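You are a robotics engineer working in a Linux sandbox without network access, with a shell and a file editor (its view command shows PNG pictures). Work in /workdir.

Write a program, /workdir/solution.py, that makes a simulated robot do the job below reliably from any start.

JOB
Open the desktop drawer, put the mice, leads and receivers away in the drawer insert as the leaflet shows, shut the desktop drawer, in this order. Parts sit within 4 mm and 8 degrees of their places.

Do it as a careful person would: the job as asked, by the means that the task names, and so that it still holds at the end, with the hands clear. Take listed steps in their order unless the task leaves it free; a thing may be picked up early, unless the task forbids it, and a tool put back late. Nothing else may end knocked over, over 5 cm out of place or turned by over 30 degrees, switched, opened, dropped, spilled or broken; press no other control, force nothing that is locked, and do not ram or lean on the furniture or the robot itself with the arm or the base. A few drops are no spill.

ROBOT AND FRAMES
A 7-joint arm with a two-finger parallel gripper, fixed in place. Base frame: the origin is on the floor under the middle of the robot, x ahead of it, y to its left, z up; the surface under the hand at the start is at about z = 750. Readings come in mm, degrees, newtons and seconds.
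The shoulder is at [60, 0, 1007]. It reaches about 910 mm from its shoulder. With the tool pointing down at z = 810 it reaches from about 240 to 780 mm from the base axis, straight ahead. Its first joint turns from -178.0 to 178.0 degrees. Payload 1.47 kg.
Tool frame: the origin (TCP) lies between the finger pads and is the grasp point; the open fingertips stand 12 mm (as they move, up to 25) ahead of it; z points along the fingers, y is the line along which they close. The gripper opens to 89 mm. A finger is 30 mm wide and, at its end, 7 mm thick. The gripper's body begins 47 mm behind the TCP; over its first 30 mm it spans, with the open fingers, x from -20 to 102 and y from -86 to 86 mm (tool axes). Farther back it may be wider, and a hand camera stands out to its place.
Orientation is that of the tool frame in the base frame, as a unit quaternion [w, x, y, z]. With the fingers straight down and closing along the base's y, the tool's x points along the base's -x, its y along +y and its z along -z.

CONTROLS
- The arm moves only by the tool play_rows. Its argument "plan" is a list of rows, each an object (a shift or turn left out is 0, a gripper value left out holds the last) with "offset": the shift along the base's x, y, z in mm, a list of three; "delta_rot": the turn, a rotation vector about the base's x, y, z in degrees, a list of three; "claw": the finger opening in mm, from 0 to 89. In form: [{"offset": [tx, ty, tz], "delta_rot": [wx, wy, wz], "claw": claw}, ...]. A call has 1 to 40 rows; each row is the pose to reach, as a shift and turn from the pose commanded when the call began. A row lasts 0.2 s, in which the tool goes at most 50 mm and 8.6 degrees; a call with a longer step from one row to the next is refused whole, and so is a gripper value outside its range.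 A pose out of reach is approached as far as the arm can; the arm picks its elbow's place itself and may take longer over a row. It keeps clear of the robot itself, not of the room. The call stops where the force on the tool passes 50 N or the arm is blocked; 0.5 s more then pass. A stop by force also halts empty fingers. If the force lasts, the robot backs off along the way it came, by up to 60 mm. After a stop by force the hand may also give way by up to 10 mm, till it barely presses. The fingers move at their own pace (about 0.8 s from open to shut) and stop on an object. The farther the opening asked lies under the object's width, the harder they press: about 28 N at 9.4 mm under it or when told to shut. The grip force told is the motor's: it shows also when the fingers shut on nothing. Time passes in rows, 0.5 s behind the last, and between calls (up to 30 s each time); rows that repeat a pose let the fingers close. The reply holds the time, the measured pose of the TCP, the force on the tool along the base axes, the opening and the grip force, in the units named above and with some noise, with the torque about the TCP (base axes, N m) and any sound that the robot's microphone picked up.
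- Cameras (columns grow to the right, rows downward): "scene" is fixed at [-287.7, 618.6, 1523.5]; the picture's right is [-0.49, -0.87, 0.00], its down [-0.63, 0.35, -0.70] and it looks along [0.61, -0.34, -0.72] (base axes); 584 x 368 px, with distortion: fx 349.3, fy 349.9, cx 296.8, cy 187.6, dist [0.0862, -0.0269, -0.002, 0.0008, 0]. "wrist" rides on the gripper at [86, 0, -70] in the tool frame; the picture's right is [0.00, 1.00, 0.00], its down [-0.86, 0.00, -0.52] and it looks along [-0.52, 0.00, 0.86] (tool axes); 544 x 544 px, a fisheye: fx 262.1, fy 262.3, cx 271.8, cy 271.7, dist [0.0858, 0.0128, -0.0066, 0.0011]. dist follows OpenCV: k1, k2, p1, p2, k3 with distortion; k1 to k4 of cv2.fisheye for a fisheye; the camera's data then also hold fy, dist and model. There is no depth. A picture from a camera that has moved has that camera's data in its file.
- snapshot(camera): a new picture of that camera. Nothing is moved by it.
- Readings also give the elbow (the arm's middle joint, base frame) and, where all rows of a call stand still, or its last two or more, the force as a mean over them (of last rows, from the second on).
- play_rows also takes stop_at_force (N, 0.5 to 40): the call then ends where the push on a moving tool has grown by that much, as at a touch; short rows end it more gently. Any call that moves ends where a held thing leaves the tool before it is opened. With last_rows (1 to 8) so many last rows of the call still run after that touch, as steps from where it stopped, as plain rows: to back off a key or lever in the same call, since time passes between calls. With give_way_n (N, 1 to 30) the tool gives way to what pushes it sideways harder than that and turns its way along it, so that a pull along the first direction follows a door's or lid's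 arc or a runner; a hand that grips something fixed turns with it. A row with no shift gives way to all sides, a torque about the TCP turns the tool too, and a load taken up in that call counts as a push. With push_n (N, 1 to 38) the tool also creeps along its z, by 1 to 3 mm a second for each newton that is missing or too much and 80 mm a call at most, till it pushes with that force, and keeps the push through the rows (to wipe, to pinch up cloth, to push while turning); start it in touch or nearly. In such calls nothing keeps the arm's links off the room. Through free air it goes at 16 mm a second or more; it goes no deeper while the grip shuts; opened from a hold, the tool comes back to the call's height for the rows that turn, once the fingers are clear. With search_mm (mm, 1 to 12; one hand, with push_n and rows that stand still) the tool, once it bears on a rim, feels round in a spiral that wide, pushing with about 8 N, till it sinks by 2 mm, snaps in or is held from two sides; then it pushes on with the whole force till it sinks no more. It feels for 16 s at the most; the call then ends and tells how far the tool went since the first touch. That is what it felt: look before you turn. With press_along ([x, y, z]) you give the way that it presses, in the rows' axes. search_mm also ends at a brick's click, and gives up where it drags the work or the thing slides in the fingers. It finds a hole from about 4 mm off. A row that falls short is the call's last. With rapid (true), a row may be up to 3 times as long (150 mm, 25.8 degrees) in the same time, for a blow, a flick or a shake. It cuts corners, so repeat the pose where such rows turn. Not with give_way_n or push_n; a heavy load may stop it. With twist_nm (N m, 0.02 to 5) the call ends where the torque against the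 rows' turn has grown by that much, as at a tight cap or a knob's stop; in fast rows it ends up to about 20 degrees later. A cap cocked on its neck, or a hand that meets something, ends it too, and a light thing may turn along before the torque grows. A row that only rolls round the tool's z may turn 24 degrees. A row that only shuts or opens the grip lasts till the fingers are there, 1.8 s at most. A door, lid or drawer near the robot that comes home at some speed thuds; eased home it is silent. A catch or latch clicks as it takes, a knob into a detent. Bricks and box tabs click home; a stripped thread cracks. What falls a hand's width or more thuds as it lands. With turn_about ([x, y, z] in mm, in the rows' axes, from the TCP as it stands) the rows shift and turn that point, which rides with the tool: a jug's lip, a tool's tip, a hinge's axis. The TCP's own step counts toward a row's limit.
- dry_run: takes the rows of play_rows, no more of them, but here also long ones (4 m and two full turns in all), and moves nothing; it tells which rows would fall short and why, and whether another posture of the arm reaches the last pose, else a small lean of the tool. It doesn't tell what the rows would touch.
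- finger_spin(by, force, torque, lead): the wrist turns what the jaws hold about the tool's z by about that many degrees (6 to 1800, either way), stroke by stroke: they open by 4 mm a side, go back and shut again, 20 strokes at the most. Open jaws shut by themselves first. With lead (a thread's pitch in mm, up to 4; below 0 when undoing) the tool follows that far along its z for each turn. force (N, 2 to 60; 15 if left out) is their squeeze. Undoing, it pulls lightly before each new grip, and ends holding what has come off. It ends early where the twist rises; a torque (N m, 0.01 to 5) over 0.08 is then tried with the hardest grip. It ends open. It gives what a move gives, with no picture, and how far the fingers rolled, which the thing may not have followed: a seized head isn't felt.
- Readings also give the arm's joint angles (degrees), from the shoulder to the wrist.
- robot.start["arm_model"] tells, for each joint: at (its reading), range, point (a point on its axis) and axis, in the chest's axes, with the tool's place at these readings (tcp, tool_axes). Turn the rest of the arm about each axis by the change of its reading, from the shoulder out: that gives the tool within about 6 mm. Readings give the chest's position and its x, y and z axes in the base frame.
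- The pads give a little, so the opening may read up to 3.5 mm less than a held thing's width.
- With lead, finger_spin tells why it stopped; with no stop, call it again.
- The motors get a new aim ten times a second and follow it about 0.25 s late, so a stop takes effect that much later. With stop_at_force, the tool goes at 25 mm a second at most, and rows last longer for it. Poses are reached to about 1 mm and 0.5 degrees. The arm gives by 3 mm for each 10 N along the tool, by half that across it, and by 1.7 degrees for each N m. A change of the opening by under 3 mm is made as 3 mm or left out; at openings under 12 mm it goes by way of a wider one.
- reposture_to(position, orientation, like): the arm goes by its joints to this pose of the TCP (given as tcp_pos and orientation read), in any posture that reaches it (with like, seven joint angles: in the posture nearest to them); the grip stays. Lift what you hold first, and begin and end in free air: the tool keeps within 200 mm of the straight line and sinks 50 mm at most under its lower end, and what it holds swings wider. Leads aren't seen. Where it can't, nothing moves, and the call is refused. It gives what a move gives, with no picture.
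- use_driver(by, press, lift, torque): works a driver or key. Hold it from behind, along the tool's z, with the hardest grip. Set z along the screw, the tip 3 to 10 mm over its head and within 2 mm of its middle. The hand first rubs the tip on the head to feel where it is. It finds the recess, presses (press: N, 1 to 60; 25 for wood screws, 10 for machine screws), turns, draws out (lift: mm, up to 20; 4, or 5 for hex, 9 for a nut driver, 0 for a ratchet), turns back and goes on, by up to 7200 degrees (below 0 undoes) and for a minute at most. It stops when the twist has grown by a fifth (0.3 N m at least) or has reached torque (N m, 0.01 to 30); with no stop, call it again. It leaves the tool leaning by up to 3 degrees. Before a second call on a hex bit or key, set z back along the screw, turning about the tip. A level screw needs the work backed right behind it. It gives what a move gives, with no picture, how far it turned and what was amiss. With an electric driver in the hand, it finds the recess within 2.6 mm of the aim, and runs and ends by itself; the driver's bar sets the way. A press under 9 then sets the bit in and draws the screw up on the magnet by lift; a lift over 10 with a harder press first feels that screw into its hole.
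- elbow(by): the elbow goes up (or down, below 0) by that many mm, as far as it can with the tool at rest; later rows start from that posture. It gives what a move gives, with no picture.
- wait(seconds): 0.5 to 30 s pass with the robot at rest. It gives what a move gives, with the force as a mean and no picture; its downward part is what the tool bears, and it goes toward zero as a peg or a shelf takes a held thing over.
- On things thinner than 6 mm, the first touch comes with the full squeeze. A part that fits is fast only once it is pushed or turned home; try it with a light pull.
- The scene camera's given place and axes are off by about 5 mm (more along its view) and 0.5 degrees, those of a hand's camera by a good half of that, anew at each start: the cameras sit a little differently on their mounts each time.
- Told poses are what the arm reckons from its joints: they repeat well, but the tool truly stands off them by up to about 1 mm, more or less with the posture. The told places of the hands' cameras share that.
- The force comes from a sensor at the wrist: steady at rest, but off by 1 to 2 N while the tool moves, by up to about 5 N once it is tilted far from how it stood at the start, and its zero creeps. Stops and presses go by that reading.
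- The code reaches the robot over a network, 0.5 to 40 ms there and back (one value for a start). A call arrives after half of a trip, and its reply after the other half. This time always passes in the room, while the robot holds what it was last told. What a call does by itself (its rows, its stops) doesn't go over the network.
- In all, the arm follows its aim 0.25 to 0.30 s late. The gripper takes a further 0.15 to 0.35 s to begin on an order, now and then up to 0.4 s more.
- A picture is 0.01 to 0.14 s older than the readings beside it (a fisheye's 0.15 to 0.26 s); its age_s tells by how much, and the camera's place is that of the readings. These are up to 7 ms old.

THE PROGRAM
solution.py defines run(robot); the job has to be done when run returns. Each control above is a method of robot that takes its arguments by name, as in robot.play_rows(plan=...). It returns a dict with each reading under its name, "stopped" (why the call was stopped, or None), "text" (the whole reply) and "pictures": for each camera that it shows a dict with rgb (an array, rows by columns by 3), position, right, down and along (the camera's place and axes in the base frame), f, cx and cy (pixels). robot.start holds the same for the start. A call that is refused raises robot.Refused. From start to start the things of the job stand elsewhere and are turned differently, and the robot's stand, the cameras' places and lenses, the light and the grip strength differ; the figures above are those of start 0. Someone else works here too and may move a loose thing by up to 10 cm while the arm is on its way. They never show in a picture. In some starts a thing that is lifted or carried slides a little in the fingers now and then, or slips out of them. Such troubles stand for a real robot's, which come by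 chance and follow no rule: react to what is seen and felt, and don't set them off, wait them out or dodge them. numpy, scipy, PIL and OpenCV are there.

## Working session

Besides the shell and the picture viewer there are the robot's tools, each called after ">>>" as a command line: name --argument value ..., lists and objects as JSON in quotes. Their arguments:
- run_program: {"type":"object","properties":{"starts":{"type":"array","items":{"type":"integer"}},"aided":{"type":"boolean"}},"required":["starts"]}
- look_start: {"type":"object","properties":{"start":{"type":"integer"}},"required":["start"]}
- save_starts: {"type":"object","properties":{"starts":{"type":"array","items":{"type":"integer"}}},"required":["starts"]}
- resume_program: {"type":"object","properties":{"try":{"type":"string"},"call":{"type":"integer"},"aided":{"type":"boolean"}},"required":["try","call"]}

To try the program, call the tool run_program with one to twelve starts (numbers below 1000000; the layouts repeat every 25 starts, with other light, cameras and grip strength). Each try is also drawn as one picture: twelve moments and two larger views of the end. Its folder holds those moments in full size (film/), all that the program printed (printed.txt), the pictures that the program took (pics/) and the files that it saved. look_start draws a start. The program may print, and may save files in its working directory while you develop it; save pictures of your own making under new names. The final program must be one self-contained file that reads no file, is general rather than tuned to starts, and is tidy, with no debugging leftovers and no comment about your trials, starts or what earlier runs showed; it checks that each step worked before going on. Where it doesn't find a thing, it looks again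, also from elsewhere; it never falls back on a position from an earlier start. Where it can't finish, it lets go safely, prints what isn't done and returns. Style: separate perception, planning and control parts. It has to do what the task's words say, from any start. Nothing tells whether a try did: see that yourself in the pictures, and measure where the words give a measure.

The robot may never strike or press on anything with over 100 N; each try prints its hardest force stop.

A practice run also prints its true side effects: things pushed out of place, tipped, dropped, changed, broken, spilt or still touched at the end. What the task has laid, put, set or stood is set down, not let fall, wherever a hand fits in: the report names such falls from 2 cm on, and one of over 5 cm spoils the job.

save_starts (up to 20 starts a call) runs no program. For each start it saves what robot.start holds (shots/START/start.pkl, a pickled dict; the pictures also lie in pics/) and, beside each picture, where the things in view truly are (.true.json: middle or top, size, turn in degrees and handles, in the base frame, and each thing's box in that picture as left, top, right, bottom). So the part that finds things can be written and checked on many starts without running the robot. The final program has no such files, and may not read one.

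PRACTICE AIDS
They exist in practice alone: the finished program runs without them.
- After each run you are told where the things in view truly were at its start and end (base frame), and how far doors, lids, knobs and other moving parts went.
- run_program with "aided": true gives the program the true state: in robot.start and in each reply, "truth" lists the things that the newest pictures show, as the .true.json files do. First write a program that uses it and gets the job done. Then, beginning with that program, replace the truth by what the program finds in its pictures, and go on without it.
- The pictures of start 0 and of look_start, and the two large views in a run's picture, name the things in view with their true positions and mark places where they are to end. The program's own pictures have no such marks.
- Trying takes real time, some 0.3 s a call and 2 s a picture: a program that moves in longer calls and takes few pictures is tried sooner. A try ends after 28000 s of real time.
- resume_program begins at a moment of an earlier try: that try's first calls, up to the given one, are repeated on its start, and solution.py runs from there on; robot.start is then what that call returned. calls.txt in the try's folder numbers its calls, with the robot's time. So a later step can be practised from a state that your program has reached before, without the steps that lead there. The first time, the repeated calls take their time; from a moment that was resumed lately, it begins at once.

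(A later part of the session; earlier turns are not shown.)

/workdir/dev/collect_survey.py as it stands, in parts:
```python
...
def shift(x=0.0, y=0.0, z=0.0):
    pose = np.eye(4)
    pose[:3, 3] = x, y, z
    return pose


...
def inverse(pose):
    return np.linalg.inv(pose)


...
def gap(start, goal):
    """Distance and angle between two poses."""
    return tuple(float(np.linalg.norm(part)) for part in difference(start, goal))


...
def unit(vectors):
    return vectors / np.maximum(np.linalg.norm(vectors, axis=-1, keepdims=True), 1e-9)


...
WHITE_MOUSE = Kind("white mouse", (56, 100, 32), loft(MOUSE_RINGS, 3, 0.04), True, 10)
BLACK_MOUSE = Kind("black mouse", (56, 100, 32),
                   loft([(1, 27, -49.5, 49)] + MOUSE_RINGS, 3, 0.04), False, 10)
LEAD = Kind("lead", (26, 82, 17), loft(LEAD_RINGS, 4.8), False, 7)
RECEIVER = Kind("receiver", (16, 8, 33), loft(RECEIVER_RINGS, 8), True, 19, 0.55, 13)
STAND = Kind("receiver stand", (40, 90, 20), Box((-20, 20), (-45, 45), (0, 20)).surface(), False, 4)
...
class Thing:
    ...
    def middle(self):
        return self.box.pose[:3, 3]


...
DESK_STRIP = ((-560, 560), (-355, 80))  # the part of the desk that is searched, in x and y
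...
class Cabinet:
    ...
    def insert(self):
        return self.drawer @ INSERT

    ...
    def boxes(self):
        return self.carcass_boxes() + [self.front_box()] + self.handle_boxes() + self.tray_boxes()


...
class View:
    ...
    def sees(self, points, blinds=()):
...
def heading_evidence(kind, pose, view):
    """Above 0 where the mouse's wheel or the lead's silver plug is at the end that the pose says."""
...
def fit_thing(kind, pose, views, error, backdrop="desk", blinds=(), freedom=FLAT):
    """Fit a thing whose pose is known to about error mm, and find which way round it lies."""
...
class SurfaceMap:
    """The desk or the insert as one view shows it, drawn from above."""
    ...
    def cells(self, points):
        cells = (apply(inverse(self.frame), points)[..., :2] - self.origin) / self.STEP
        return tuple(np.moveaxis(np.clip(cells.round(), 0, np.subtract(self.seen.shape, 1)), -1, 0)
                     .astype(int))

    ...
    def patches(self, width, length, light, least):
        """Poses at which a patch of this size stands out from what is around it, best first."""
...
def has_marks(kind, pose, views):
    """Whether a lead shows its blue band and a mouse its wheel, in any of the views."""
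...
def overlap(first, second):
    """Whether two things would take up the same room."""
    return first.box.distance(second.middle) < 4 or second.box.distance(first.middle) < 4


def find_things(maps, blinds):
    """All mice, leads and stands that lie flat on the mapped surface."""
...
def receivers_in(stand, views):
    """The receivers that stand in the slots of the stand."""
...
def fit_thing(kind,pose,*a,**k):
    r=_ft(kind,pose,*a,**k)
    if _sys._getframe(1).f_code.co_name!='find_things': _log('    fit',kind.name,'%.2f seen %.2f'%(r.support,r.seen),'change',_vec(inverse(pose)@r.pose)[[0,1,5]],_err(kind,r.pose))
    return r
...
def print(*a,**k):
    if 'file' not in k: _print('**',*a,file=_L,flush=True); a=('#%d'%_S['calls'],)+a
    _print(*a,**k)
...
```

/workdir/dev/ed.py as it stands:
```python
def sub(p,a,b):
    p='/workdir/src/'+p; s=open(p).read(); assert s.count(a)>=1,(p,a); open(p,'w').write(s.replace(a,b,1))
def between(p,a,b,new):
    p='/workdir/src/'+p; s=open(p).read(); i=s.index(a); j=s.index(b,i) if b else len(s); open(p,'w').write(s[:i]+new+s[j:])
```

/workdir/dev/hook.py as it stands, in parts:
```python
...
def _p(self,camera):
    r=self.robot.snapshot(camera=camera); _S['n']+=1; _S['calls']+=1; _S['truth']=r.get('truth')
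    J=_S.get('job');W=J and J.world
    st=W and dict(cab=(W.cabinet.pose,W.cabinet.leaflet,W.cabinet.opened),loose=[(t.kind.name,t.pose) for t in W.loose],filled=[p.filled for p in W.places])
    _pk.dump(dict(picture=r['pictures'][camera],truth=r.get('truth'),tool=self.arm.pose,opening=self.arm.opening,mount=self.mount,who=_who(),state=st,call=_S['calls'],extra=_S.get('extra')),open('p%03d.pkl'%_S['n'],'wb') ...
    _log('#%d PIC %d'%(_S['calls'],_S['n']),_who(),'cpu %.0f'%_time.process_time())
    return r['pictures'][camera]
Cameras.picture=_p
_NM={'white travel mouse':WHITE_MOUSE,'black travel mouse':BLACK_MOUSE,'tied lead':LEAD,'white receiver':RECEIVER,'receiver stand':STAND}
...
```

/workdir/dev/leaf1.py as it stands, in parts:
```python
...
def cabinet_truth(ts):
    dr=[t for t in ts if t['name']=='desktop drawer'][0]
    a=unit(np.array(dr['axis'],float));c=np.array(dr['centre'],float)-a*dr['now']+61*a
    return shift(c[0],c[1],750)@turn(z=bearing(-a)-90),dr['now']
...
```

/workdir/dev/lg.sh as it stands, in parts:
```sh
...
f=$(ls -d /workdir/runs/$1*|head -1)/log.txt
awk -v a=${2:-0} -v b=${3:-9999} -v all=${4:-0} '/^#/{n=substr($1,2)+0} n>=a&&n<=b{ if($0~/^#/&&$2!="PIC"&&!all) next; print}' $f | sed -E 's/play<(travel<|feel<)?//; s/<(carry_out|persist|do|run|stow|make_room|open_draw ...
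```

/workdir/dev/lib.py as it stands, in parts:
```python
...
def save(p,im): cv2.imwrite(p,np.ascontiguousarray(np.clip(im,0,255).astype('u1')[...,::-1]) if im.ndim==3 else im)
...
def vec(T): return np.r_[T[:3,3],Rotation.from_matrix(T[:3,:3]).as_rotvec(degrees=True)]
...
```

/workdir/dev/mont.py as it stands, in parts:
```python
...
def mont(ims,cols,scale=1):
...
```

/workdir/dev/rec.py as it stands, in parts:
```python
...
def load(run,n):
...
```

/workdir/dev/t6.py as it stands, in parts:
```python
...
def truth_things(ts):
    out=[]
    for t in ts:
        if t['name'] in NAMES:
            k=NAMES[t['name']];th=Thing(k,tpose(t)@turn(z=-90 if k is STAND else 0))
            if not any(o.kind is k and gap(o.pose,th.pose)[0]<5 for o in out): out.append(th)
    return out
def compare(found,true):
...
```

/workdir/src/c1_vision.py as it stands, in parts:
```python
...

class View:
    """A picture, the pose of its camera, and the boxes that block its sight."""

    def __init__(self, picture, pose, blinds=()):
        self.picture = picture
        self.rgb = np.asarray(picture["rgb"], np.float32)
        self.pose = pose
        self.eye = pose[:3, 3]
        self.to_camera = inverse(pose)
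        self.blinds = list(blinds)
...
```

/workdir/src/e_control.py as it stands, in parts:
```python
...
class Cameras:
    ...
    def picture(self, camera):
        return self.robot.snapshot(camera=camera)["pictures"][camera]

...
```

```bash
cd /workdir; cat dev/leaf1.py | head -40; cat dev/t9.py
```

```text
from close import *
def cabinet_truth(ts):
    dr=[t for t in ts if t['name']=='desktop drawer'][0]
    a=unit(np.array(dr['axis'],float));c=np.array(dr['centre'],float)-a*dr['now']+61*a
    return shift(c[0],c[1],750)@turn(z=bearing(-a)-90),dr['now']
if __name__=='__main__':
  for d in ['runs/009_start17','runs/009_start24','runs/010_start22']:
    rs,vs=views(d);lf=[t for r in rs for t in r['truth'] if t['name']=='leaflet'][0];T=tpose(lf)
    print(np.load(d+'/cal.npz')['pl'])
    best=[]
    G=grid(np.arange(-200,200,2.),np.arange(10,140,2.),[0])
    for tilt in (23,24,25,26,27,28,29,30,31):
        for y in np.arange(-99,-88,1.):
            P=apply(T@shift(0,y,0)@turn(x=90-tilt),G);a=[vs[i].colours(vs[i].project(P)).mean(1) for i in (0,1,2,3)]
            best.append((np.corrcoef(a).mean().round(3),tilt,y))
    print(sorted(best)[-3:])
  _,tilt,y=max(best);ims=[]
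  rs,vs=views('runs/007_start17') if 0 else (rs,vs)
  G=grid(np.arange(320,-20,-.5),np.arange(-230,230,.5),[0])[:,[1,0,2]]
  for i in (3,7):
    ims.append(vs[i].colours(vs[i].project(apply(T@shift(0,y,0)@turn(x=90-tilt),G))).reshape(680,920,3).clip(0,255).astype('u1'))
  save('v/a.png',mont(ims,2))
from t8 import *
class Bare:
    def shows_bare(s,p): return np.ones(len(p),bool)
def d(tr):
    h=tr.grip.hold
    return '%s az%d l%d c%.0f'%(tr.thing.kind.name[0],bearing(h[:3,0]),round(np.degrees(np.arcsin(h[2,0]))),tr.cost)
for i in map(int,sys.argv[1:]) if sys.argv[1:] else range(25):
    cab,th=layout(i);W=World(cab,places_for([WHITE_MOUSE]*2+[BLACK_MOUSE]*2),th,[Bare()]);t0=time.time();out=[];home=None
    def park(things):
        global home
        tr=plan_making_room(W,things)
        if not tr: out.append('NOPARK '+things[0].kind.name);return False
        if tr.thing.kind is STAND and home is None: home=tr.thing.pose
        out.append('P:'+d(tr)+' d%d'%gap(tr.thing.pose,tr.goal)[0]);W.loose=W.without(tr.thing).loose+W.moved(tr.thing,tr.goal);return True
    for _ in range(15):
        t=in_the_way(W)
        if not t or not park(t): break
    out.append('OPEN');W.cabinet.opened=165
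    for k in STOWING_ORDER:
        for _ in range(6):
            if not W.empty_places(k): break
            tr=cheapest(plan_stowing(W,t) for t in W.all_loose(k))
            if tr: out.append(d(tr));W.loose=W.without(tr.thing).loose;tr.place.filled=True
            elif not park(W.all_loose(k if k is not RECEIVER else STAND)): break
    W.cabinet.opened=0
    if home is not None: out.append('home %s'%bool(plan_transfer(W,W.all_loose(STAND)[0],home)))
    print(i,' | '.join(out),round(time.time()-t0,1),flush=True)
```

```bash
cd /workdir; cat > dev/t12.py <<'E'
from rec import *
from t6 import compare, truth_things
from leaf1 import cabinet_truth
RUNS=['015_start1','015_start3','015_start4','015_start5','015_start6','015_start8','015_start10','015_start11','015_start12','015_start14','015_start15','014_start16','014_start17','014_start19','014_start2','014_start22','014_start7','013_start0']
def rdir2(run): return '/workdir/runs/'+run
import rec; rec.rdir=rdir2
def get(run):
    n=9 if run.startswith('015') else 5
    rs=[load(run,i) for i in range(2,n+1)]
    ts=[t for r in rs for t in r['truth'] or []]
    cab=pickle.load(open(rdir2(run)+'/p006.pkl','rb'))['state']['cab']
    return [r['view'] for r in rs],Cabinet(cab[0],cab[1]),truth_things(ts),cabinet_truth(ts)[0]
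if __name__=='__main__':
  for run in sys.argv[1:] or RUNS:
    vs,cab,true,C=get(run)
    print(run,'cab',vec(inverse(C)@cab.pose)[[0,1,5]],len(true))
    for idx in ((0,1,2,3),(4,5,6,7)):
        if idx[-1]>=len(vs): continue
        t=time.time();maps=[SurfaceMap(vs[i],cab.pose,DESK_STRIP,'desk',cab.boxes()) for i in idx];f=find_things(maps,cab.boxes())
        f+=[r for s in f if s.kind is STAND for r in receivers_in(s,[vs[i] for i in idx])]
        print('  ',compare(f,true),round(time.time()-t,1),flush=True)
E
cd dev; python t12.py 2>&1 | cut -c1-260
```

```text
015_start1 cab [0.06 2.7  0.18] 9
   w(0.6 -0.2 -0) w(0.9 -0.1 -0) b(-1.3 1.3 0) b(1.1 1.0 0) l(-0.2 0.6 -0) r(3.7 0.7 0) l(-1.4 -1.0 -0) r(3.7 0.5 0) r(0.1 3.7 0) 15.9
   w(0.7 -0.4 -0) w(0.9 -0.1 -0) b(-0.5 1.1 1) b(1.0 0.5 -2) l(-0.0 0.1 0) r(1.3 0.3 0) l(-1.2 -1.1 -0) r(1.3 0.1 0) r(0.5 1.3 0) 9.1
015_start3 cab [0.42 0.32 0.29] 9
   w(0.9 0.8 0) w(0.5 0.3 0) b(1.4 -0.4 1) b(-1.0 0.5 1) l(-0.9 0.6 0) r(0.1 1.3 1) l(-1.4 1.0 0) r(0.8 1.6 1) r(-0.9 0.1 1) 14.8
   w(-0.4 1.0 -0) w(0.3 0.2 -0) b(0.5 0.2 0) MISS black mouse l(-0.8 -0.0 0) r(0.3 1.0 1) l(-1.3 -0.0 0) r(1.0 1.3 1) r(-0.6 0.2 1) 10.6
015_start4 cab [-0.75  1.75  0.21] 9
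   w(0.0 0.3 -0) w(0.1 0.8 0) MISS black mouse MISS black mouse l(-0.3 0.9 0) r(0.1 0.8 0) l(1.9 -0.4 -1) r(0.0 1.2 0) r(-1.3 -0.3 0) 13.8
   w(-0.1 0.3 -0) w(-0.4 0.4 0) MISS black mouse b(0.1 -0.8 -0) l(0.5 0.7 0) r(1.2 0.9 0) l(1.3 -0.8 -0) r(1.1 1.1 0) r(-1.3 0.8 0) 12.5
015_start5 cab [-0.83  1.74  0.14] 9
   w(-1.4 0.9 -0) w(-0.2 2.4 0) b(1.0 1.9 0) b(-0.1 0.0 1) l(0.2 -0.5 0) r(0.5 -0.6 0) l(0.0 -2.3 -0) r(0.3 -0.2 0) r(0.9 0.5 0) 15.7
   w(-1.7 1.3 -0) w(0.7 2.0 0) b(0.6 2.8 0) b(-0.9 0.1 1) l(0.2 -0.1 0) r(0.0 -0.8 0) l(0.0 -1.8 -0) r(-0.3 -0.0 0) r(0.9 -0.1 0) 11.0
015_start6 cab [-0.11  2.28 -0.09] 9
   w(1.2 -0.1 0) w(-0.7 1.6 1) b(-0.2 1.2 -1) b(-0.4 -0.9 0) l(0.4 1.1 -1) r(0.6 0.7 0) l(0.0 -0.5 0) r(0.7 0.2 0) r(-1.0 0.3 0) 14.9
   w(0.7 0.5 0) w(-0.8 0.0 0) b(-1.6 1.0 -2) b(0.2 -0.8 1) l(-0.8 0.1 -0) r(0.1 0.8 0) FLIP l(0.5 -0.6 -180) r(0.1 0.3 0) r(-1.1 -0.3 0) 11.8
015_start8 cab [-0.18  0.79  0.37] 9
   w(-0.2 -0.4 0) w(0.1 0.5 -0) b(0.9 0.2 1) b(-0.1 0.0 1) l(0.3 0.7 0) r(0.0 0.3 0) l(0.8 1.0 0) r(0.1 -0.1 0) r(-0.6 -0.1 0) 24.3
   w(0.0 -0.9 1) w(0.0 0.4 0) b(1.0 0.5 -0) b(0.2 -0.3 1) FLIP l(0.4 0.6 -180) r(1.7 0.8 1) l(1.0 0.4 -0) r(1.8 0.6 1) r(-1.1 1.6 1) 17.9
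015_start10 cab [-0.95  1.89  0.13] 9
   w(-0.1 0.5 0) w(0.9 1.0 -0) b(0.8 0.6 1) b(-0.8 1.0 -1) l(-0.8 -0.1 -0) r(-0.6 0.3 0) l(-0.7 -0.9 0) r(-1.0 0.3 0) r(-0.6 -0.2 0) 22.9
   w(-0.2 0.5 0) w(0.7 0.9 0) b(0.5 0.4 0) b(-0.6 0.6 -1) l(-0.3 -0.5 0) r(-1.0 0.2 0) l(-0.5 -0.6 0) r(-1.4 0.1 0) r(-0.5 -0.6 0) 17.2
015_start11 cab [-0.35  2.03  0.12] 9
   w(-0.6 1.6 -0) w(-1.4 -0.6 1) b(-0.4 1.7 1) b(1.6 -0.7 -0) l(-0.2 0.0 -0) r(1.0 -1.3 0) l(0.3 -0.5 -0) r(1.0 -0.7 0) r(0.9 0.3 0) 21.3
   w(0.0 0.7 0) w(-0.1 -0.3 0) b(-0.8 1.2 -0) b(0.7 -0.6 -1) l(-0.6 0.5 -0) r(1.6 -1.2 0) l(-0.2 -0.6 -0) r(1.7 -0.6 0) r(0.9 0.9 0) 19.7
015_start12 cab [ 0.78  1.78 -0.06] 9
   w(-1.7 -0.8 0) w(-0.4 -1.0 0) MISS black mouse MISS black mouse l(0.4 -0.4 -0) MISS receiver l(1.0 0.1 0) MISS receiver MISS receiver stand 20.7
   w(-1.9 -1.1 0) w(-0.2 -1.3 0) MISS black mouse MISS black mouse l(0.8 -1.4 -0) MISS receiver l(1.9 -0.3 0) MISS receiver MISS receiver stand 19.2
015_start14 cab [ 0.59  2.31 -0.01] 9
   w(-0.7 1.1 0) w(-0.5 -0.3 -0) b(-1.1 0.3 0) b(-1.2 1.2 1) l(-0.9 0.2 0) r(0.6 1.2 0) l(-1.3 -0.5 0) r(0.5 0.4 0) r(-0.3 0.6 0) 16.2
   w(-0.4 1.3 0) w(-0.5 -0.0 -0) b(-2.1 0.2 -1) b(-1.3 2.1 1) l(-1.1 1.3 0) r(0.9 1.8 -0) l(-2.2 -0.3 0) r(0.8 0.9 -0) r(-0.8 0.9 -0) 10.0
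015_start15 cab [-0.35  2.51 -0.1 ] 9
   w(0.3 -0.0 -0) w(0.2 0.8 -1) b(-0.6 1.1 -0) b(-1.8 0.1 -3) l(-0.7 0.3 -0) r(-1.1 0.6 0) l(0.4 -1.1 -1) r(-1.2 0.6 0) r(-0.3 -1.5 0) 10.9
   w(0.7 0.4 -0) w(0.2 -0.1 -0) b(-0.7 0.9 -1) b(-1.6 0.7 -2) l(-0.3 -0.5 -0) MISS receiver l(0.2 -0.7 -0) r(-0.2 1.0 0) r(-0.7 -0.6 0) 9.3
014_start16 cab [0.05 0.18 0.6 ] 9
   w(-1.3 2.3 1) w(-1.3 1.8 0) b(-0.2 1.7 1) b(1.2 -0.3 1) l(-1.2 -0.9 1) r(3.7 -0.0 0) l(-0.4 -0.1 1) r(3.3 -0.4 0) r(0.2 3.5 0) 12.0
014_start17 cab [0.29 3.28 0.23] 9
   w(-0.5 0.5 0) w(-0.5 1.4 0) b(0.9 0.3 1) b(-0.2 0.9 -1) l(0.3 0.4 -0) r(0.5 0.4 0) l(0.2 0.4 0) r(0.1 0.0 0) r(0.2 0.5 0) 12.5
014_start19 cab [0.82 1.35 0.11] 9
   w(-2.1 1.1 0) w(0.9 -1.4 -0) b(-1.4 0.1 -0) b(0.5 -1.6 0) l(-0.5 -1.2 -0) r(1.4 -0.2 -0) l(0.7 -0.1 -0) r(1.0 0.1 -0) r(-0.6 0.9 -0) 12.5
Traceback (most recent call last):
  File "/workdir/dev/t12.py", line 15, in <module>
    vs,cab,true,C=get(run)
                  ~~~^^^^^
  File "/workdir/dev/t12.py", line 11, in get
    cab=pickle.load(open(rdir2(run)+'/p006.pkl','rb'))['state']['cab']
        ~~~~~~~~~~~~~~~~~~~~~~~~~~~~~~~~~~~~~~~~~~~~~~~~~~~~~~~^^^^^^^
TypeError: 'NoneType' object is not subscriptable
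```

```bash
cd /workdir/dev; cat > t13.py <<'E'
from t12 import *
ims=[]
for run in ['015_start12','015_start4','015_start1']:
    vs,cab,true,C=get(run)
    ims+= [big(vs[i],1) for i in (2,5)]
save('../v/a.png',mont([cv2.resize(i,(440,440),interpolation=cv2.INTER_AREA) for i in ims],3))
E
python t13.py; ls ../runs/014_start2/ | head -30; grep -n "PIC" ../runs/014_start2/log.txt | head -12 | cut -c1-100
```

```text
calls.txt
film
film.png
log.txt
p001.pkl
p002.pkl
p003.pkl
p004.pkl
p005.pkl
p006.pkl
p007.pkl
p008.pkl
p009.pkl
p010.pkl
p011.pkl
p012.pkl
p013.pkl
p014.pkl
p015.pkl
p016.pkl
p017.pkl
p018.pkl
p019.pkl
p020.pkl
p021.pkl
p022.pkl
p023.pkl
p024.pkl
p025.pkl
p026.pkl
1:#1 PIC 1 scene<leaflet_guesses<find_cabinet<do<run<run cpu 1
4:#4 PIC 2 wrist<views_from<find_cabinet<do<run<run cpu 3
6:#6 PIC 3 wrist<views_from<find_cabinet<do<run<run cpu 3
9:#9 PIC 4 wrist<views_from<find_cabinet<do<run<run cpu 3
11:#11 PIC 5 wrist<views_from<find_cabinet<do<run<run cpu 3
17:#14 PIC 6 wrist<views_from<survey<find_cabinet<do<run cpu 32
20:#17 PIC 7 wrist<views_from<survey<find_cabinet<do<run cpu 32
22:#19 PIC 8 wrist<views_from<survey<find_cabinet<do<run cpu 32
25:#22 PIC 9 wrist<views_from<survey<find_cabinet<do<run cpu 32
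31:#26 PIC 10 wrist<look_at<reach_for<carry_out<make_room<open_drawer cpu 92
36:#29 PIC 11 wrist<take<carry_out<make_room<open_drawer<persist cpu 93
47:#38 PIC 12 wrist<look_at<reach_for<carry_out<make_room<open_drawer cpu 93
```

View /workdir/v/a.png

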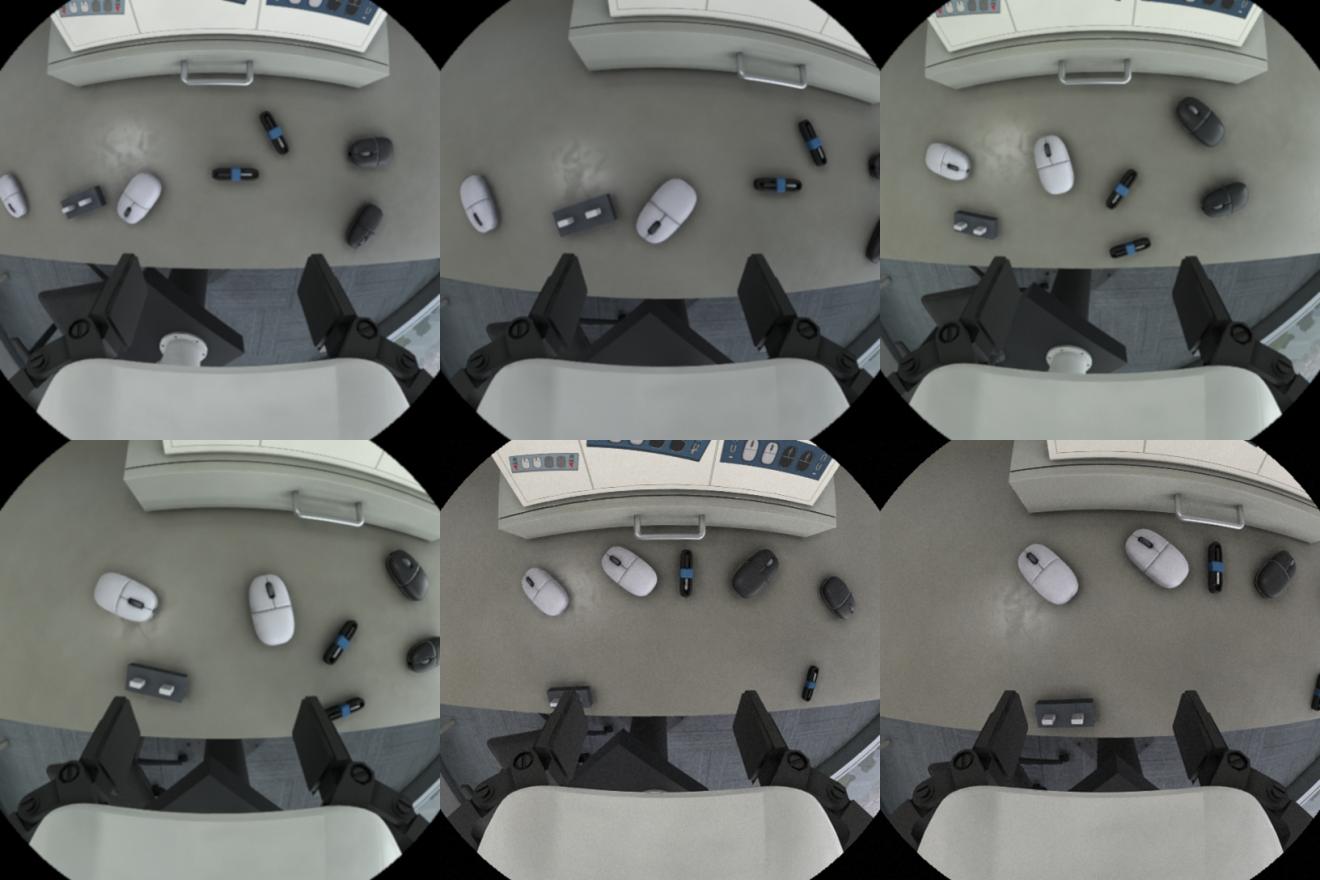

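```bash
cd /workdir/dev; python - <<'E'
import re
s=open('t12.py').read()
s=s.replace("""    cab=pickle.load(open(rdir2(run)+'/p006.pkl','rb'))['state']['cab']""","""    cab=next(r['state']['cab'] for r in (pickle.load(open(rdir2(run)+'/p%03d.pkl'%i,'rb')) for i in range(6,14)) if r['state'])""")
s=s.replace("n=9 if run.startswith('015') else 5","n=9 if run.startswith('015') or run=='014_start2' else 5")
open('t12.py','w').write(s)
E
cat > t13.py <<'E'
from t12 import *
def sharp(v):
    g=v.rgb.mean(-1)
    g=cv2.blur(g,(1,3))
    a=np.abs(g[:,2:]-g[:,:-2])[:,2:-2]/2; b=np.abs(g[:,6:]-g[:,:-6])
    m=(b>np.percentile(b,98))&(a==ndimage.maximum_filter1d(a,7,axis=1))
    return np.median((a/np.maximum(b,1))[m])
for run in RUNS:
    vs,cab,true,C=get(run);out={}
    for t in true:
        if t.kind is RECEIVER: continue
        maps=[v for v in vs[:4] if v.sees(t.middle[None],cab.boxes())[0] and unit(v.eye-t.middle)[2]>.55]
        f=fit_thing(t.kind,t.pose,maps,3,'desk',cab.boxes())
        out.setdefault(t.kind.name[0],[]).append(round(f.support,2))
    print(run,np.array([sharp(v) for v in vs[:4]]),'desk',np.median(vs[2].rgb[150:300,150:400]).round(),out)
E
python t13.py
```

```text
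015_start1 [0.41 0.36 0.38 0.34] desk 113.0 {'w': [0.85, 0.86], 'b': [0.66, 0.54], 'l': [0.82, 0.86], 'r': [0.8]}
015_start3 [0.32 0.3  0.3  0.28] desk 93.0 {'w': [0.72, 0.78], 'b': [0.54, 0.55], 'l': [0.81, 0.76], 'r': [0.62]}
015_start4 [0.33 0.29 0.29 0.28] desk 115.0 {'w': [0.79, 0.8], 'b': [0.42, 0.42], 'l': [0.69, 0.8], 'r': [0.55]}
015_start5 [0.48 0.38 0.44 0.43] desk 119.0 {'w': [0.77, 0.86], 'b': [0.77, 0.75], 'l': [0.88, 0.89], 'r': [0.86]}
015_start6 [0.45 0.37 0.41 0.42] desk 74.0 {'w': [0.82, 0.83], 'b': [0.68, 0.74], 'l': [0.83, 0.86], 'r': [0.66]}
015_start8 [0.41 0.34 0.37 0.35] desk 100.0 {'w': [0.83, 0.86], 'b': [0.66, 0.64], 'l': [0.83, 0.86], 'r': [0.75]}
015_start10 [0.4  0.33 0.36 0.35] desk 115.0 {'w': [0.88, 0.79], 'b': [0.65, 0.75], 'l': [0.86, 0.86], 'r': [0.63]}
015_start11 [0.48 0.41 0.42 0.41] desk 107.0 {'w': [0.83, 0.85], 'b': [0.75, 0.78], 'l': [0.84, 0.88], 'r': [0.81]}
015_start12 [0.33 0.3  0.29 0.27] desk 113.0 {'w': [0.73, 0.78], 'b': [0.43, 0.44], 'l': [0.75, 0.79], 'r': [0.45]}
015_start14 [0.48 0.42 0.44 0.41] desk 104.0 {'w': [0.85, 0.86], 'b': [0.72, 0.79], 'l': [0.9, 0.86], 'r': [0.82]}
015_start15 [0.44 0.4  0.4  0.37] desk 106.0 {'w': [0.88, 0.86], 'b': [0.63, 0.6], 'l': [0.79, 0.78], 'r': [0.68]}
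014_start16 [0.43 0.36 0.4  0.37] desk 102.0 {'w': [0.82, 0.79], 'b': [0.74, 0.73], 'l': [0.87, 0.81], 'r': [0.71]}
014_start17 [0.49 0.43 0.43 0.4 ] desk 105.0 {'w': [0.89, 0.91], 'b': [0.72, 0.76], 'l': [0.87, 0.85], 'r': [0.8]}
014_start19 [0.44 0.4  0.4  0.37] desk 110.0 {'w': [0.87, 0.83], 'b': [0.67, 0.65], 'l': [0.81, 0.88], 'r': [0.71]}
014_start2 [0.33 0.29 0.3  0.3 ] desk 86.0 {'w': [0.75, 0.74], 'b': [0.46, 0.45], 'l': [0.8, 0.8], 'r': [0.46]}
014_start22 [0.46 0.41 0.41 0.38] desk 116.0 {'w': [0.88, 0.9], 'b': [0.71, 0.72], 'l': [0.86, 0.85], 'r': [0.76]}
014_start7 [0.37 0.31 0.32 0.33] desk 115.0 {'w': [0.84, 0.85], 'b': [0.57, 0.52], 'l': [0.82, 0.74], 'r': [0.63]}Traceback (most recent call last):
  File "/workdir/dev/t13.py", line 9, in <module>
    vs,cab,true,C=get(run);out={}
                  ~~~^^^^^
  File "/workdir/dev/t12.py", line 9, in get
    rs=[load(run,i) for i in range(2,n+1)]
        ~~~~^^^^^^^
  File "/workdir/dev/rec.py", line 6, in load
    r=pickle.load(open(rdir(run)+'/p%03d.pkl'%n,'rb'))
                  ~~~~^^^^^^^^^^^^^^^^^^^^^^^^^^^^^^^
FileNotFoundError: [Errno 2] No such file or directory: '/workdir/runs/013_start0/p002.pkl'
```

```bash
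cd /workdir/dev; sed -i "s/,'013_start0'\]/]/" t12.py; cat > t13.py <<'E'
from t12 import *
def sharp(rgb):
    g=cv2.blur(rgb.mean(-1),(1,3))
    a=np.abs(g[:,2:]-g[:,:-2])[:,2:-2]/2; b=np.abs(g[:,6:]-g[:,:-6])
    m=(b>np.percentile(b,98))&(a==ndimage.maximum_filter1d(a,7,axis=1))
    return np.median((a/np.maximum(b,1))[m])
for run in ['015_start1','015_start3','015_start4','015_start12','014_start2','014_start7']:
    vs,cab,true,C=get(run);raw=[v.rgb for v in vs]
    for sg,k in ((1,0),(1,1),(1,2),(1.5,1),(1.5,1.5)):
        out={};E=[]
        for v,r in zip(vs,raw): v.rgb=r+k*(r-cv2.GaussianBlur(r,(0,0),sg))
        for t in true:
            if t.kind is RECEIVER: continue
            maps=[v for v in vs[:4] if v.sees(t.middle[None],cab.boxes())[0] and unit(v.eye-t.middle)[2]>.55]
            f=fit_thing(t.kind,t.pose,maps,3,'desk',cab.boxes())
            out.setdefault(t.kind.name[0],[]).append(round(f.support,2))
            E.append(gap(f.pose,t.pose))
        bare=[fit_thing(k_,cab.pose@shift(x,-60),vs[:4],3,'desk',cab.boxes()).support for k_ in (BLACK_MOUSE,WHITE_MOUSE) for x in (-400,400)]
        print(run,sg,k,'%.2f'%sharp(vs[2].rgb),out,np.mean(E,0),np.array(bare))
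E
python t13.py
```

```text
015_start1 1 0 0.38 {'w': [0.85, 0.86], 'b': [0.66, 0.54], 'l': [0.82, 0.86], 'r': [0.8]} [1.26 0.24] [0.03 0.03 0.05 0.1 ]
015_start1 1 1 0.45 {'w': [0.89, 0.9], 'b': [0.77, 0.67], 'l': [0.85, 0.88], 'r': [0.88]} [1.26 0.25] [0.08 0.08 0.12 0.18]
015_start1 1 2 0.50 {'w': [0.91, 0.91], 'b': [0.82, 0.73], 'l': [0.87, 0.89], 'r': [0.91]} [1.25 0.25] [0.13 0.14 0.21 0.26]
015_start1 1.5 1 0.46 {'w': [0.9, 0.9], 'b': [0.78, 0.69], 'l': [0.86, 0.88], 'r': [0.9]} [1.26 0.25] [0.09 0.09 0.15 0.19]
015_start1 1.5 1.5 0.49 {'w': [0.91, 0.91], 'b': [0.81, 0.72], 'l': [0.87, 0.89], 'r': [0.91]} [1.25 0.25] [0.12 0.13 0.19 0.24]
015_start3 1 0 0.30 {'w': [0.72, 0.78], 'b': [0.54, 0.55], 'l': [0.81, 0.76], 'r': [0.62]} [1.16 0.54] [0.14 0.18 0.28 0.15]
015_start3 1 1 0.34 {'w': [0.79, 0.84], 'b': [0.64, 0.67], 'l': [0.86, 0.81], 'r': [0.73]} [1.16 0.58] [0.17 0.24 0.31 0.25]
015_start3 1 2 0.37 {'w': [0.82, 0.87], 'b': [0.71, 0.74], 'l': [0.88, 0.83], 'r': [0.8]} [1.17 0.57] [0.2  0.29 0.34 0.3 ]
015_start3 1.5 1 0.35 {'w': [0.8, 0.85], 'b': [0.66, 0.7], 'l': [0.87, 0.82], 'r': [0.77]} [1.17 0.58] [0.19 0.26 0.32 0.28]
015_start3 1.5 1.5 0.37 {'w': [0.82, 0.87], 'b': [0.71, 0.74], 'l': [0.88, 0.84], 'r': [0.82]} [1.18 0.57] [0.21 0.29 0.33 0.31]
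015_start4 1 0 0.29 {'w': [0.79, 0.8], 'b': [0.42, 0.42], 'l': [0.69, 0.8], 'r': [0.55]} [0.99 0.4 ] [0.   0.   0.01 0.01]
015_start4 1 1 0.32 {'w': [0.84, 0.84], 'b': [0.54, 0.53], 'l': [0.75, 0.84], 'r': [0.66]} [0.99 0.37] [0.01 0.01 0.02 0.02]
015_start4 1 2 0.35 {'w': [0.87, 0.86], 'b': [0.63, 0.61], 'l': [0.77, 0.85], 'r': [0.74]} [0.99 0.37] [0.02 0.02 0.04 0.03]
015_start4 1.5 1 0.33 {'w': [0.85, 0.85], 'b': [0.58, 0.56], 'l': [0.75, 0.85], 'r': [0.71]} [0.98 0.39] [0.01 0.01 0.03 0.02]
015_start4 1.5 1.5 0.35 {'w': [0.86, 0.86], 'b': [0.63, 0.61], 'l': [0.77, 0.86], 'r': [0.76]} [0.99 0.38] [0.02 0.02 0.04 0.03]
015_start12 1 0 0.29 {'w': [0.73, 0.78], 'b': [0.43, 0.44], 'l': [0.75, 0.79], 'r': [0.45]} [1.1  0.32] [0.01 0.   0.01 0.01]
015_start12 1 1 0.33 {'w': [0.82, 0.84], 'b': [0.55, 0.55], 'l': [0.8, 0.83], 'r': [0.54]} [1.11 0.21] [0.01 0.01 0.02 0.02]
015_start12 1 2 0.35 {'w': [0.86, 0.88], 'b': [0.62, 0.62], 'l': [0.82, 0.85], 'r': [0.61]} [1.1  0.21] [0.02 0.02 0.04 0.03]
015_start12 1.5 1 0.33 {'w': [0.83, 0.86], 'b': [0.57, 0.58], 'l': [0.82, 0.85], 'r': [0.58]} [1.11 0.2 ] [0.01 0.01 0.03 0.02]
015_start12 1.5 1.5 0.35 {'w': [0.86, 0.88], 'b': [0.62, 0.62], 'l': [0.83, 0.86], 'r': [0.63]} [1.11 0.2 ] [0.02 0.02 0.04 0.03]
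014_start2 1 0 0.30 {'w': [0.75, 0.74], 'b': [0.46, 0.45], 'l': [0.8, 0.8], 'r': [0.46]} [0.89 0.4 ] [0.03 0.03 0.06 0.05]
014_start2 1 1 0.34 {'w': [0.81, 0.81], 'b': [0.58, 0.57], 'l': [0.84, 0.85], 'r': [0.57]} [0.91 0.34] [0.08 0.08 0.14 0.13]
014_start2 1 2 0.38 {'w': [0.84, 0.84], 'b': [0.65, 0.66], 'l': [0.86, 0.87], 'r': [0.66]} [0.93 0.32] [0.14 0.14 0.22 0.22]
014_start2 1.5 1 0.35 {'w': [0.82, 0.82], 'b': [0.61, 0.6], 'l': [0.86, 0.86], 'r': [0.61]} [0.92 0.33] [0.09 0.09 0.15 0.14]
014_start2 1.5 1.5 0.37 {'w': [0.84, 0.84], 'b': [0.65, 0.65], 'l': [0.87, 0.87], 'r': [0.67]} [0.92 0.33] [0.13 0.12 0.2  0.19]
014_start7 1 0 0.32 {'w': [0.84, 0.85], 'b': [0.57, 0.52], 'l': [0.82, 0.74], 'r': [0.63]} [1.4  0.35] [0.1  0.01 0.2  0.01]
014_start7 1 1 0.37 {'w': [0.89, 0.9], 'b': [0.67, 0.64], 'l': [0.85, 0.79], 'r': [0.74]} [1.38 0.34] [0.15 0.02 0.22 0.04]
014_start7 1 2 0.41 {'w': [0.91, 0.91], 'b': [0.71, 0.71], 'l': [0.86, 0.81], 'r': [0.8]} [1.36 0.33] [0.18 0.04 0.25 0.07]
014_start7 1.5 1 0.38 {'w': [0.9, 0.9], 'b': [0.68, 0.66], 'l': [0.85, 0.8], 'r': [0.77]} [1.38 0.35] [0.16 0.02 0.23 0.04]
014_start7 1.5 1.5 0.40 {'w': [0.91, 0.91], 'b': [0.7, 0.7], 'l': [0.86, 0.81], 'r': [0.81]} [1.37 0.35] [0.17 0.04 0.24 0.06]
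```

```bash
cd /workdir; for r in 011_start0 012_start0 012_start19 012_start22 012_start7 013_start0 014_start16 014_start17 014_start19 014_start2 014_start22 014_start7; do echo "-- $r: transfers $(grep -c '== TRANSFER' runs/$r/log.txt), receivers $(grep -c '== TRANSFER receiver [^s]' runs/$r/log.txt)"; awk '/== TRANSFER/{k=$3" "$4} /left the tool/{print "   DROP",k,$1,$3,$4,$5,$6,$7,$8; print "      prev",p} /^\*\*/{print "   ",$0} /^#/&&$2!="PIC"{p=$1" "$3" "$5" "$6" "$7" "$8}' runs/$r/log.txt | sed -E 's/<(carry_out|persist|do|run|stow|make_room|open_drawer)//g' | cut -c1-130; done
```

```text
-- 011_start0: transfers 13, receivers 0
    ** Looking again, as the fingers have missed the lead.
    ** Looking again, as the lead doesn't sit in its place.
    ** Looking again, as the lead doesn't sit in its place.
    ** Looking again, as the lead is no longer where it was.
    ** Looking again, as the lead is no longer where it was.
    ** Looking again, as the lead is no longer where it was.
    ** Giving up, as the lead is no longer where it was.
-- 012_start0: transfers 12, receivers 2
   DROP black mouse #94 play<travel<go<put_into 24 [735.2 -28.8 883.3] w
      prev #93 play<feel<creep<take [735.5 -29.1 798.9] w
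    ** Looking again, as the thing slipped out of the fingers.
    ** Looking again, as the black mouse is no longer where it was.
    ** Done.
-- 012_start19: transfers 8, receivers 0
    ** Looking again, as the fingers have missed the lead.
    ** Looking again, as the black mouse is no longer where it was.
    ** Looking again, as the black mouse is no longer where it was.
    ** Looking again, as the black mouse is no longer where it was.
    ** Looking again, as the black mouse is no longer where it was.
    ** Giving up, as the black mouse is no longer where it was.
-- 012_start22: transfers 7, receivers 0
    ** Looking again, as the black mouse is no longer where it was.
    ** Looking again, as the black mouse is no longer where it was.
    ** Looking again, as the black mouse is no longer where it was.
    ** Looking again, as the black mouse is no longer where it was.
    ** Looking again, as the black mouse is no longer where it was.
    ** Giving up, as the black mouse is no longer where it was.
-- 012_start7: transfers 8, receivers 0
    ** Looking again, as the black mouse is no longer where it was.
    ** Looking again, as the black mouse is no longer where it was.
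    ** Looking again, as the black mouse is no longer where it was.
    ** Looking again, as the black mouse is no longer where it was.
    ** Looking again, as the black mouse is no longer where it was.
    ** Giving up, as the black mouse is no longer where it was.
-- 013_start0: transfers , receivers 
-- 014_start16: transfers 13, receivers 2
   DROP black mouse #20 play<travel<go<put_on_desk 28 [429. 313.9 811.9] e[
      prev #19 play<feel<creep<take [425.3 368.9 796.5] e[-0.3
    ** Looking again, as the thing slipped out of the fingers.
   DROP black mouse #128 play<travel<go<put_into 20 [433.9 174.5 892.3] e[
      prev #127 play<feel<creep<take [434.4 174.8 798.8] e[
    ** Looking again, as the thing slipped out of the fingers.
    ** Looking again, as the black mouse is no longer where it was.
    ** Done.
-- 014_start17: transfers 13, receivers 2
    ** Done.
-- 014_start19: transfers 17, receivers 7
    ** Looking again, as the receiver is no longer where it was.
    ** Looking again, as the receiver is no longer where it was.
    ** Looking again, as the receiver is no longer where it was.
    ** Looking again, as the receiver is no longer where it was.
    ** Looking again, as the receiver is no longer where it was.
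    ** Giving up, as the receiver is no longer where it was.
-- 014_start2: transfers 6, receivers 0
   DROP white mouse #57 play<travel<go<put_on_desk 21 [391.1 159.8 801. ]
      prev #56 play<feel<creep<take [432.6 154.9 796.7] e[-0.6
    ** Looking again, as the thing slipped out of the fingers.
    ** Looking again, as a black mouse is not to be seen.
    ** Looking again, as a black mouse is not to be seen.
    ** Looking again, as a black mouse is not to be seen.
    ** Looking again, as a black mouse is not to be seen.
    ** Looking again, as a black mouse is not to be seen.
    ** Giving up, as a black mouse is not to be seen.
-- 014_start22: transfers 4, receivers 0
    ** Looking again, as the hand has met something.
    ** Looking again, as the arm fell short of where it should go.
    ** Giving up, as the arm fell short of where it should go.
-- 014_start7: transfers 7, receivers 0
    ** Looking again, as the lead is no longer where it was.
    ** Looking again, as the lead is no longer where it was.
    ** Looking again, as the lead is no longer where it was.
    ** Looking again, as the lead is no longer where it was.
    ** Looking again, as the lead is no longer where it was.
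    ** Giving up, as the lead is no longer where it was.grep: runs/013_start0/log.txt: No such file or directory
grep: runs/013_start0/log.txt: No such file or directory
awk: fatal: cannot open file `runs/013_start0/log.txt' for reading: No such file or directory
```

```bash
cd /workdir/dev; cat > /tmp/e.py <<'E'
import sys; sys.path.insert(0,'/workdir/dev')
from ed import *
sub('c1_vision.py','''class View:
''','''def sharpened(picture):
    """The picture with soft edges made about as steep as those of a sharp camera."""
    rgb = np.asarray(picture["rgb"], np.float32)
    grey = cv2.blur(rgb.mean(-1), (1, 3))
    slope, rise = np.abs(grey[:, 4:-2] - grey[:, 2:-4]) / 2, np.abs(grey[:, 6:] - grey[:, :-6])
    edges = (rise >= np.percentile(rise, 98)) & (slope == ndimage.maximum_filter1d(slope, 7, axis=1))
    steepness = max(np.median(slope[edges] / np.maximum(rise[edges], 1)), 0.1)
    amount = np.clip((0.42 / steepness) ** 2 - 1, 0, 1.5)
    return dict(picture, rgb=rgb + amount * (rgb - cv2.GaussianBlur(rgb, (0, 0), 1.5)))


class View:
''')
sub('e_control.py','''return self.robot.snapshot(camera=camera)["pictures"][camera]''','''return sharpened(self.robot.snapshot(camera=camera)["pictures"][camera])''')
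s=open('/workdir/dev/hook.py').read().replace("    return r['pictures'][camera]\n","    return sharpened(r['pictures'][camera])\n");open('/workdir/dev/hook.py','w').write(s)
s=open('/workdir/dev/rec.py').read().replace("    hand=[b","    r['picture']=sharpened(r['picture'])\n    hand=[b");open('/workdir/dev/rec.py','w').write(s)
E
python /tmp/e.py; cat > t13.py <<'E'
from t12 import *
import lib
# all candidates: support, marks, truth
rows=[]
for run in RUNS[int(sys.argv[1])::2]:
    vs,cab,true,C=get(run);blinds=cab.boxes()
    for idx in ((0,1,2,3),(4,5,6,7)):
        if idx[-1]>=len(vs): continue
        maps=[SurfaceMap(vs[i],cab.pose,DESK_STRIP,'desk',blinds) for i in idx]
        for kind, width in ((WHITE_MOUSE, 54), (BLACK_MOUSE, 54), (LEAD, 22), (STAND, 40)):
            tried=[]
            for surface in maps:
                for pose in surface.patches(width, kind.size[1] - 4, kind.light, 0.25):
                    if any(gap(pose, done)[0] < 8 for done in tried): continue
                    tried.append(pose)
                    showing = [m.view for m in maps if m.seen[m.cells(pose[:3, 3])]]
                    fit = fit_thing(kind, pose, showing, 6, 'desk', blinds)
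                    th=Thing(kind,fit.pose)
                    t=min(true,key=lambda t:(t.kind is RECEIVER,np.linalg.norm((t.middle-th.middle)[:2])))
                    d=np.linalg.norm((t.middle-th.middle)[:2]);a=abs((gap(t.pose,th.pose)[1]+90)%180-90)
                    rows.append((run,idx[0],kind.name,t.kind.name,d,a,fit.support,fit.seen,has_marks(kind,fit.pose,showing),max(heading_evidence(kind,fit.pose,v) for v in showing),overlap(t,th),tuple(t.pose[:2,3])))
pickle.dump(rows,open('/tmp/rows%s.pkl'%sys.argv[1],'wb'))
E
export OMP_NUM_THREADS=1 OPENBLAS_NUM_THREADS=1; python t13.py 0 & python t13.py 1; wait; python - <<'E'
import pickle,numpy as np,collections
R=pickle.load(open('/tmp/rows0.pkl','rb'))+pickle.load(open('/tmp/rows1.pkl','rb'))
np.set_printoptions(precision=2,suppress=True,linewidth=200)
good=lambda r:r[2]==r[3] and r[4]<6 and r[5]<8
for k in ('white mouse','black mouse','lead','receiver stand'):
    best=collections.defaultdict(list)
    for r in R:
        if r[2]==k and good(r): best[r[0],r[1],r[-1]].append(r)
    b=[max(v,key=lambda r:(r[8],r[6])) for v in best.values()]
    print(k,'found',len(b),'lowest support',np.sort([r[6] for r in b])[:5],'seen',np.sort([r[7] for r in b])[:3],'nomarks',sum(not r[8] for r in b),'evid',np.sort([r[9] for r in b])[:4])
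    bad=sorted([r for r in R if r[2]==k and not good(r) and r[8] and r[7]>.4],key=lambda r:-r[6])
    print('   bad on things',[(r[3][:5],round(r[6],2),int(r[4]),int(r[5])) for r in bad if r[10]][:7])
    print('   bad elsewhere',[(r[0][9:],round(r[6],2),int(r[4])) for r in bad if not r[10]][:7])
print(len(set((r[0],r[1]) for r in R)),len(R))
E
```

```text
Traceback (most recent call last):
  File "/workdir/dev/t13.py", line 17, in <module>
    fit = fit_thing(kind, pose, showing, 6, 'desk', blinds)
  File "/workdir/src/c3_things.py", line 50, in fit_thing
    nearest = min(np.linalg.norm(view.eye - pose[:3, 3]) / view.focal[0] for view in views)
ValueError: min() iterable argument is empty
Traceback (most recent call last):
  File "<stdin>", line 2, in <module>
FileNotFoundError: [Errno 2] No such file or directory: '/tmp/rows0.pkl'
```

```bash
cd /workdir/dev; sed -i 's/if m.seen\[m.cells(pose\[:3, 3\])\]\]$/if m.seen[m.cells(pose[:3, 3])]] or [m.view for m in maps]/' t13.py; export OMP_NUM_THREADS=1 OPENBLAS_NUM_THREADS=1; python t13.py 0; cat > t14.py <<'E'
import pickle,numpy as np,collections
R=pickle.load(open('/tmp/rows0.pkl','rb'))+pickle.load(open('/tmp/rows1.pkl','rb'))
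np.set_printoptions(precision=2,suppress=True,linewidth=200)
good=lambda r:r[2]==r[3] and r[4]<6 and r[5]<8
for k in ('white mouse','black mouse','lead','receiver stand'):
    best=collections.defaultdict(list)
    for r in R:
        if r[2]==k and good(r): best[r[0],r[1],r[-1]].append(r)
    b=[max(v,key=lambda r:(r[8],r[6])) for v in best.values()]
    print(k,'found',len(b),'lowest support',np.sort([r[6] for r in b])[:5],'seen',np.sort([r[7] for r in b])[:3],'nomarks',sum(not r[8] for r in b),'evid',np.sort([r[9] for r in b])[:4])
    bad=sorted([r for r in R if r[2]==k and not good(r) and r[8] and r[7]>.4],key=lambda r:-r[6])
    print('   bad on things',[(r[3][:5],round(r[6],2),int(r[4]),int(r[5])) for r in bad if r[10]][:7])
    print('   bad elsewhere',[(r[0][9:],round(r[6],2),int(r[4])) for r in bad if not r[10]][:7])
print(len(set((r[0],r[1]) for r in R)),len(R))
E
python t14.py
```

```text
white mouse found 58 lowest support [0.77 0.77 0.8  0.81 0.81] seen [0.71 0.76 0.83] nomarks 0 evid [2.84 2.85 2.87 2.87]
   bad on things [('white', 0.46, 3, 8), ('white', 0.4, 32, 83), ('white', 0.36, 31, 82), ('white', 0.33, 33, 23), ('white', 0.32, 14, 40), ('white', 0.31, 36, 22), ('lead', 0.29, 27, 1)]
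   bad elsewhere [('2', 0.4, 155), ('2', 0.34, 46), ('2', 0.31, 65), ('6', 0.29, 99), ('2', 0.28, 87), ('22', 0.27, 68), ('2', 0.27, 61)]
black mouse found 58 lowest support [0.49 0.53 0.53 0.56 0.56] seen [0.77 0.78 0.79] nomarks 0 evid [1.36 1.58 1.64 1.69]
   bad on things [('white', 0.44, 9, 2), ('recei', 0.42, 6, 1), ('recei', 0.39, 22, 7), ('black', 0.39, 8, 24), ('recei', 0.36, 7, 5), ('lead', 0.36, 23, 8), ('lead', 0.36, 21, 10)]
   bad elsewhere [('8', 0.22, 68), ('1', 0.21, 89), ('1', 0.21, 78), ('1', 0.21, 62), ('1', 0.2, 66), ('16', 0.2, 99), ('8', 0.2, 72)]
lead found 58 lowest support [0.68 0.76 0.78 0.79 0.79] seen [0.64 0.83 0.86] nomarks 0 evid [0.   0.85 1.04 1.05]
   bad on things [('lead', 0.42, 7, 0), ('recei', 0.2, 37, 83), ('recei', 0.15, 37, 87), ('recei', 0.15, 34, 43)]
   bad elsewhere []
receiver stand found 29 lowest support [0.54 0.58 0.6  0.61 0.68] seen [0.74 0.8  0.81] nomarks 0 evid [0. 0. 0. 0.]
   bad on things [('recei', 0.59, 7, 0), ('black', 0.58, 1, 3), ('recei', 0.58, 8, 0), ('black', 0.55, 3, 2), ('black', 0.55, 3, 3), ('recei', 0.53, 8, 0), ('black', 0.52, 2, 3)]
   bad elsewhere [('14', 0.34, 36), ('6', 0.32, 261), ('1', 0.32, 155), ('3', 0.32, 163), ('22', 0.32, 147), ('10', 0.31, 142), ('4', 0.29, 134)]
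29 1627
```

```bash
cd /workdir/dev; python - <<'E'
import pickle,numpy as np,collections
R=pickle.load(open('/tmp/rows0.pkl','rb'))+pickle.load(open('/tmp/rows1.pkl','rb'))
np.set_printoptions(precision=2,suppress=True,linewidth=200)
G=collections.defaultdict(list)
for r in R:
    if r[10]: G[r[0],r[1],r[3],r[-1]].append(r)
for true,false in (('black mouse','receiver stand'),('receiver stand','black mouse'),('white mouse','black mouse'),('lead','black mouse'),('lead','receiver stand'),('white mouse','receiver stand')):
    d=[]
    for k,v in G.items():
        if k[2]!=true: continue
        a=[r[6] for r in v if r[2]==true and r[8]];b=[(r[6],r[9]) for r in v if r[2]==false and r[8] and r[7]>.4]
        if a and b: d.append((round(max(a)-max(b)[0],2),round(max(a),2),round(max(b)[1],1)))
    print(true,'vs',false,len(d),sorted(d)[:6])
E
```

```text
black mouse vs receiver stand 58 [(0.04, 0.59, 0.0), (0.07, 0.53, 0.0), (0.09, 0.49, 0.0), (0.1, 0.6, 0.0), (0.12, 0.58, 0.0), (0.12, 0.61, 0.0)]
receiver stand vs black mouse 28 [(0.25, 0.54, 0.4), (0.31, 0.61, 0.7), (0.34, 0.58, 0.7), (0.37, 0.6, 0.5), (0.38, 0.68, 0.6), (0.4, 0.7, 1.0)]
white mouse vs black mouse 7 [(0.37, 0.81, 3.1), (0.65, 0.82, 0.5), (0.66, 0.88, 2.3), (0.67, 0.88, 1.1), (0.71, 0.88, 0.5), (0.76, 0.87, 2.5)]
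lead vs black mouse 58 [(0.42, 0.78, 1.0), (0.46, 0.68, 1.2), (0.5, 0.87, 1.8), (0.51, 0.82, 1.6), (0.54, 0.81, 2.6), (0.54, 0.83, 1.4)]
lead vs receiver stand 58 [(0.43, 0.78, 0.0), (0.45, 0.81, 0.0), (0.47, 0.68, 0.0), (0.5, 0.85, 0.0), (0.51, 0.84, 0.0), (0.51, 0.85, 0.0)]
white mouse vs receiver stand 9 [(0.58, 0.81, 0.0), (0.61, 0.86, 0.0), (0.64, 0.8, 0.0), (0.69, 0.84, 0.0), (0.74, 0.84, 0.0), (0.75, 0.86, 0.0)]
```

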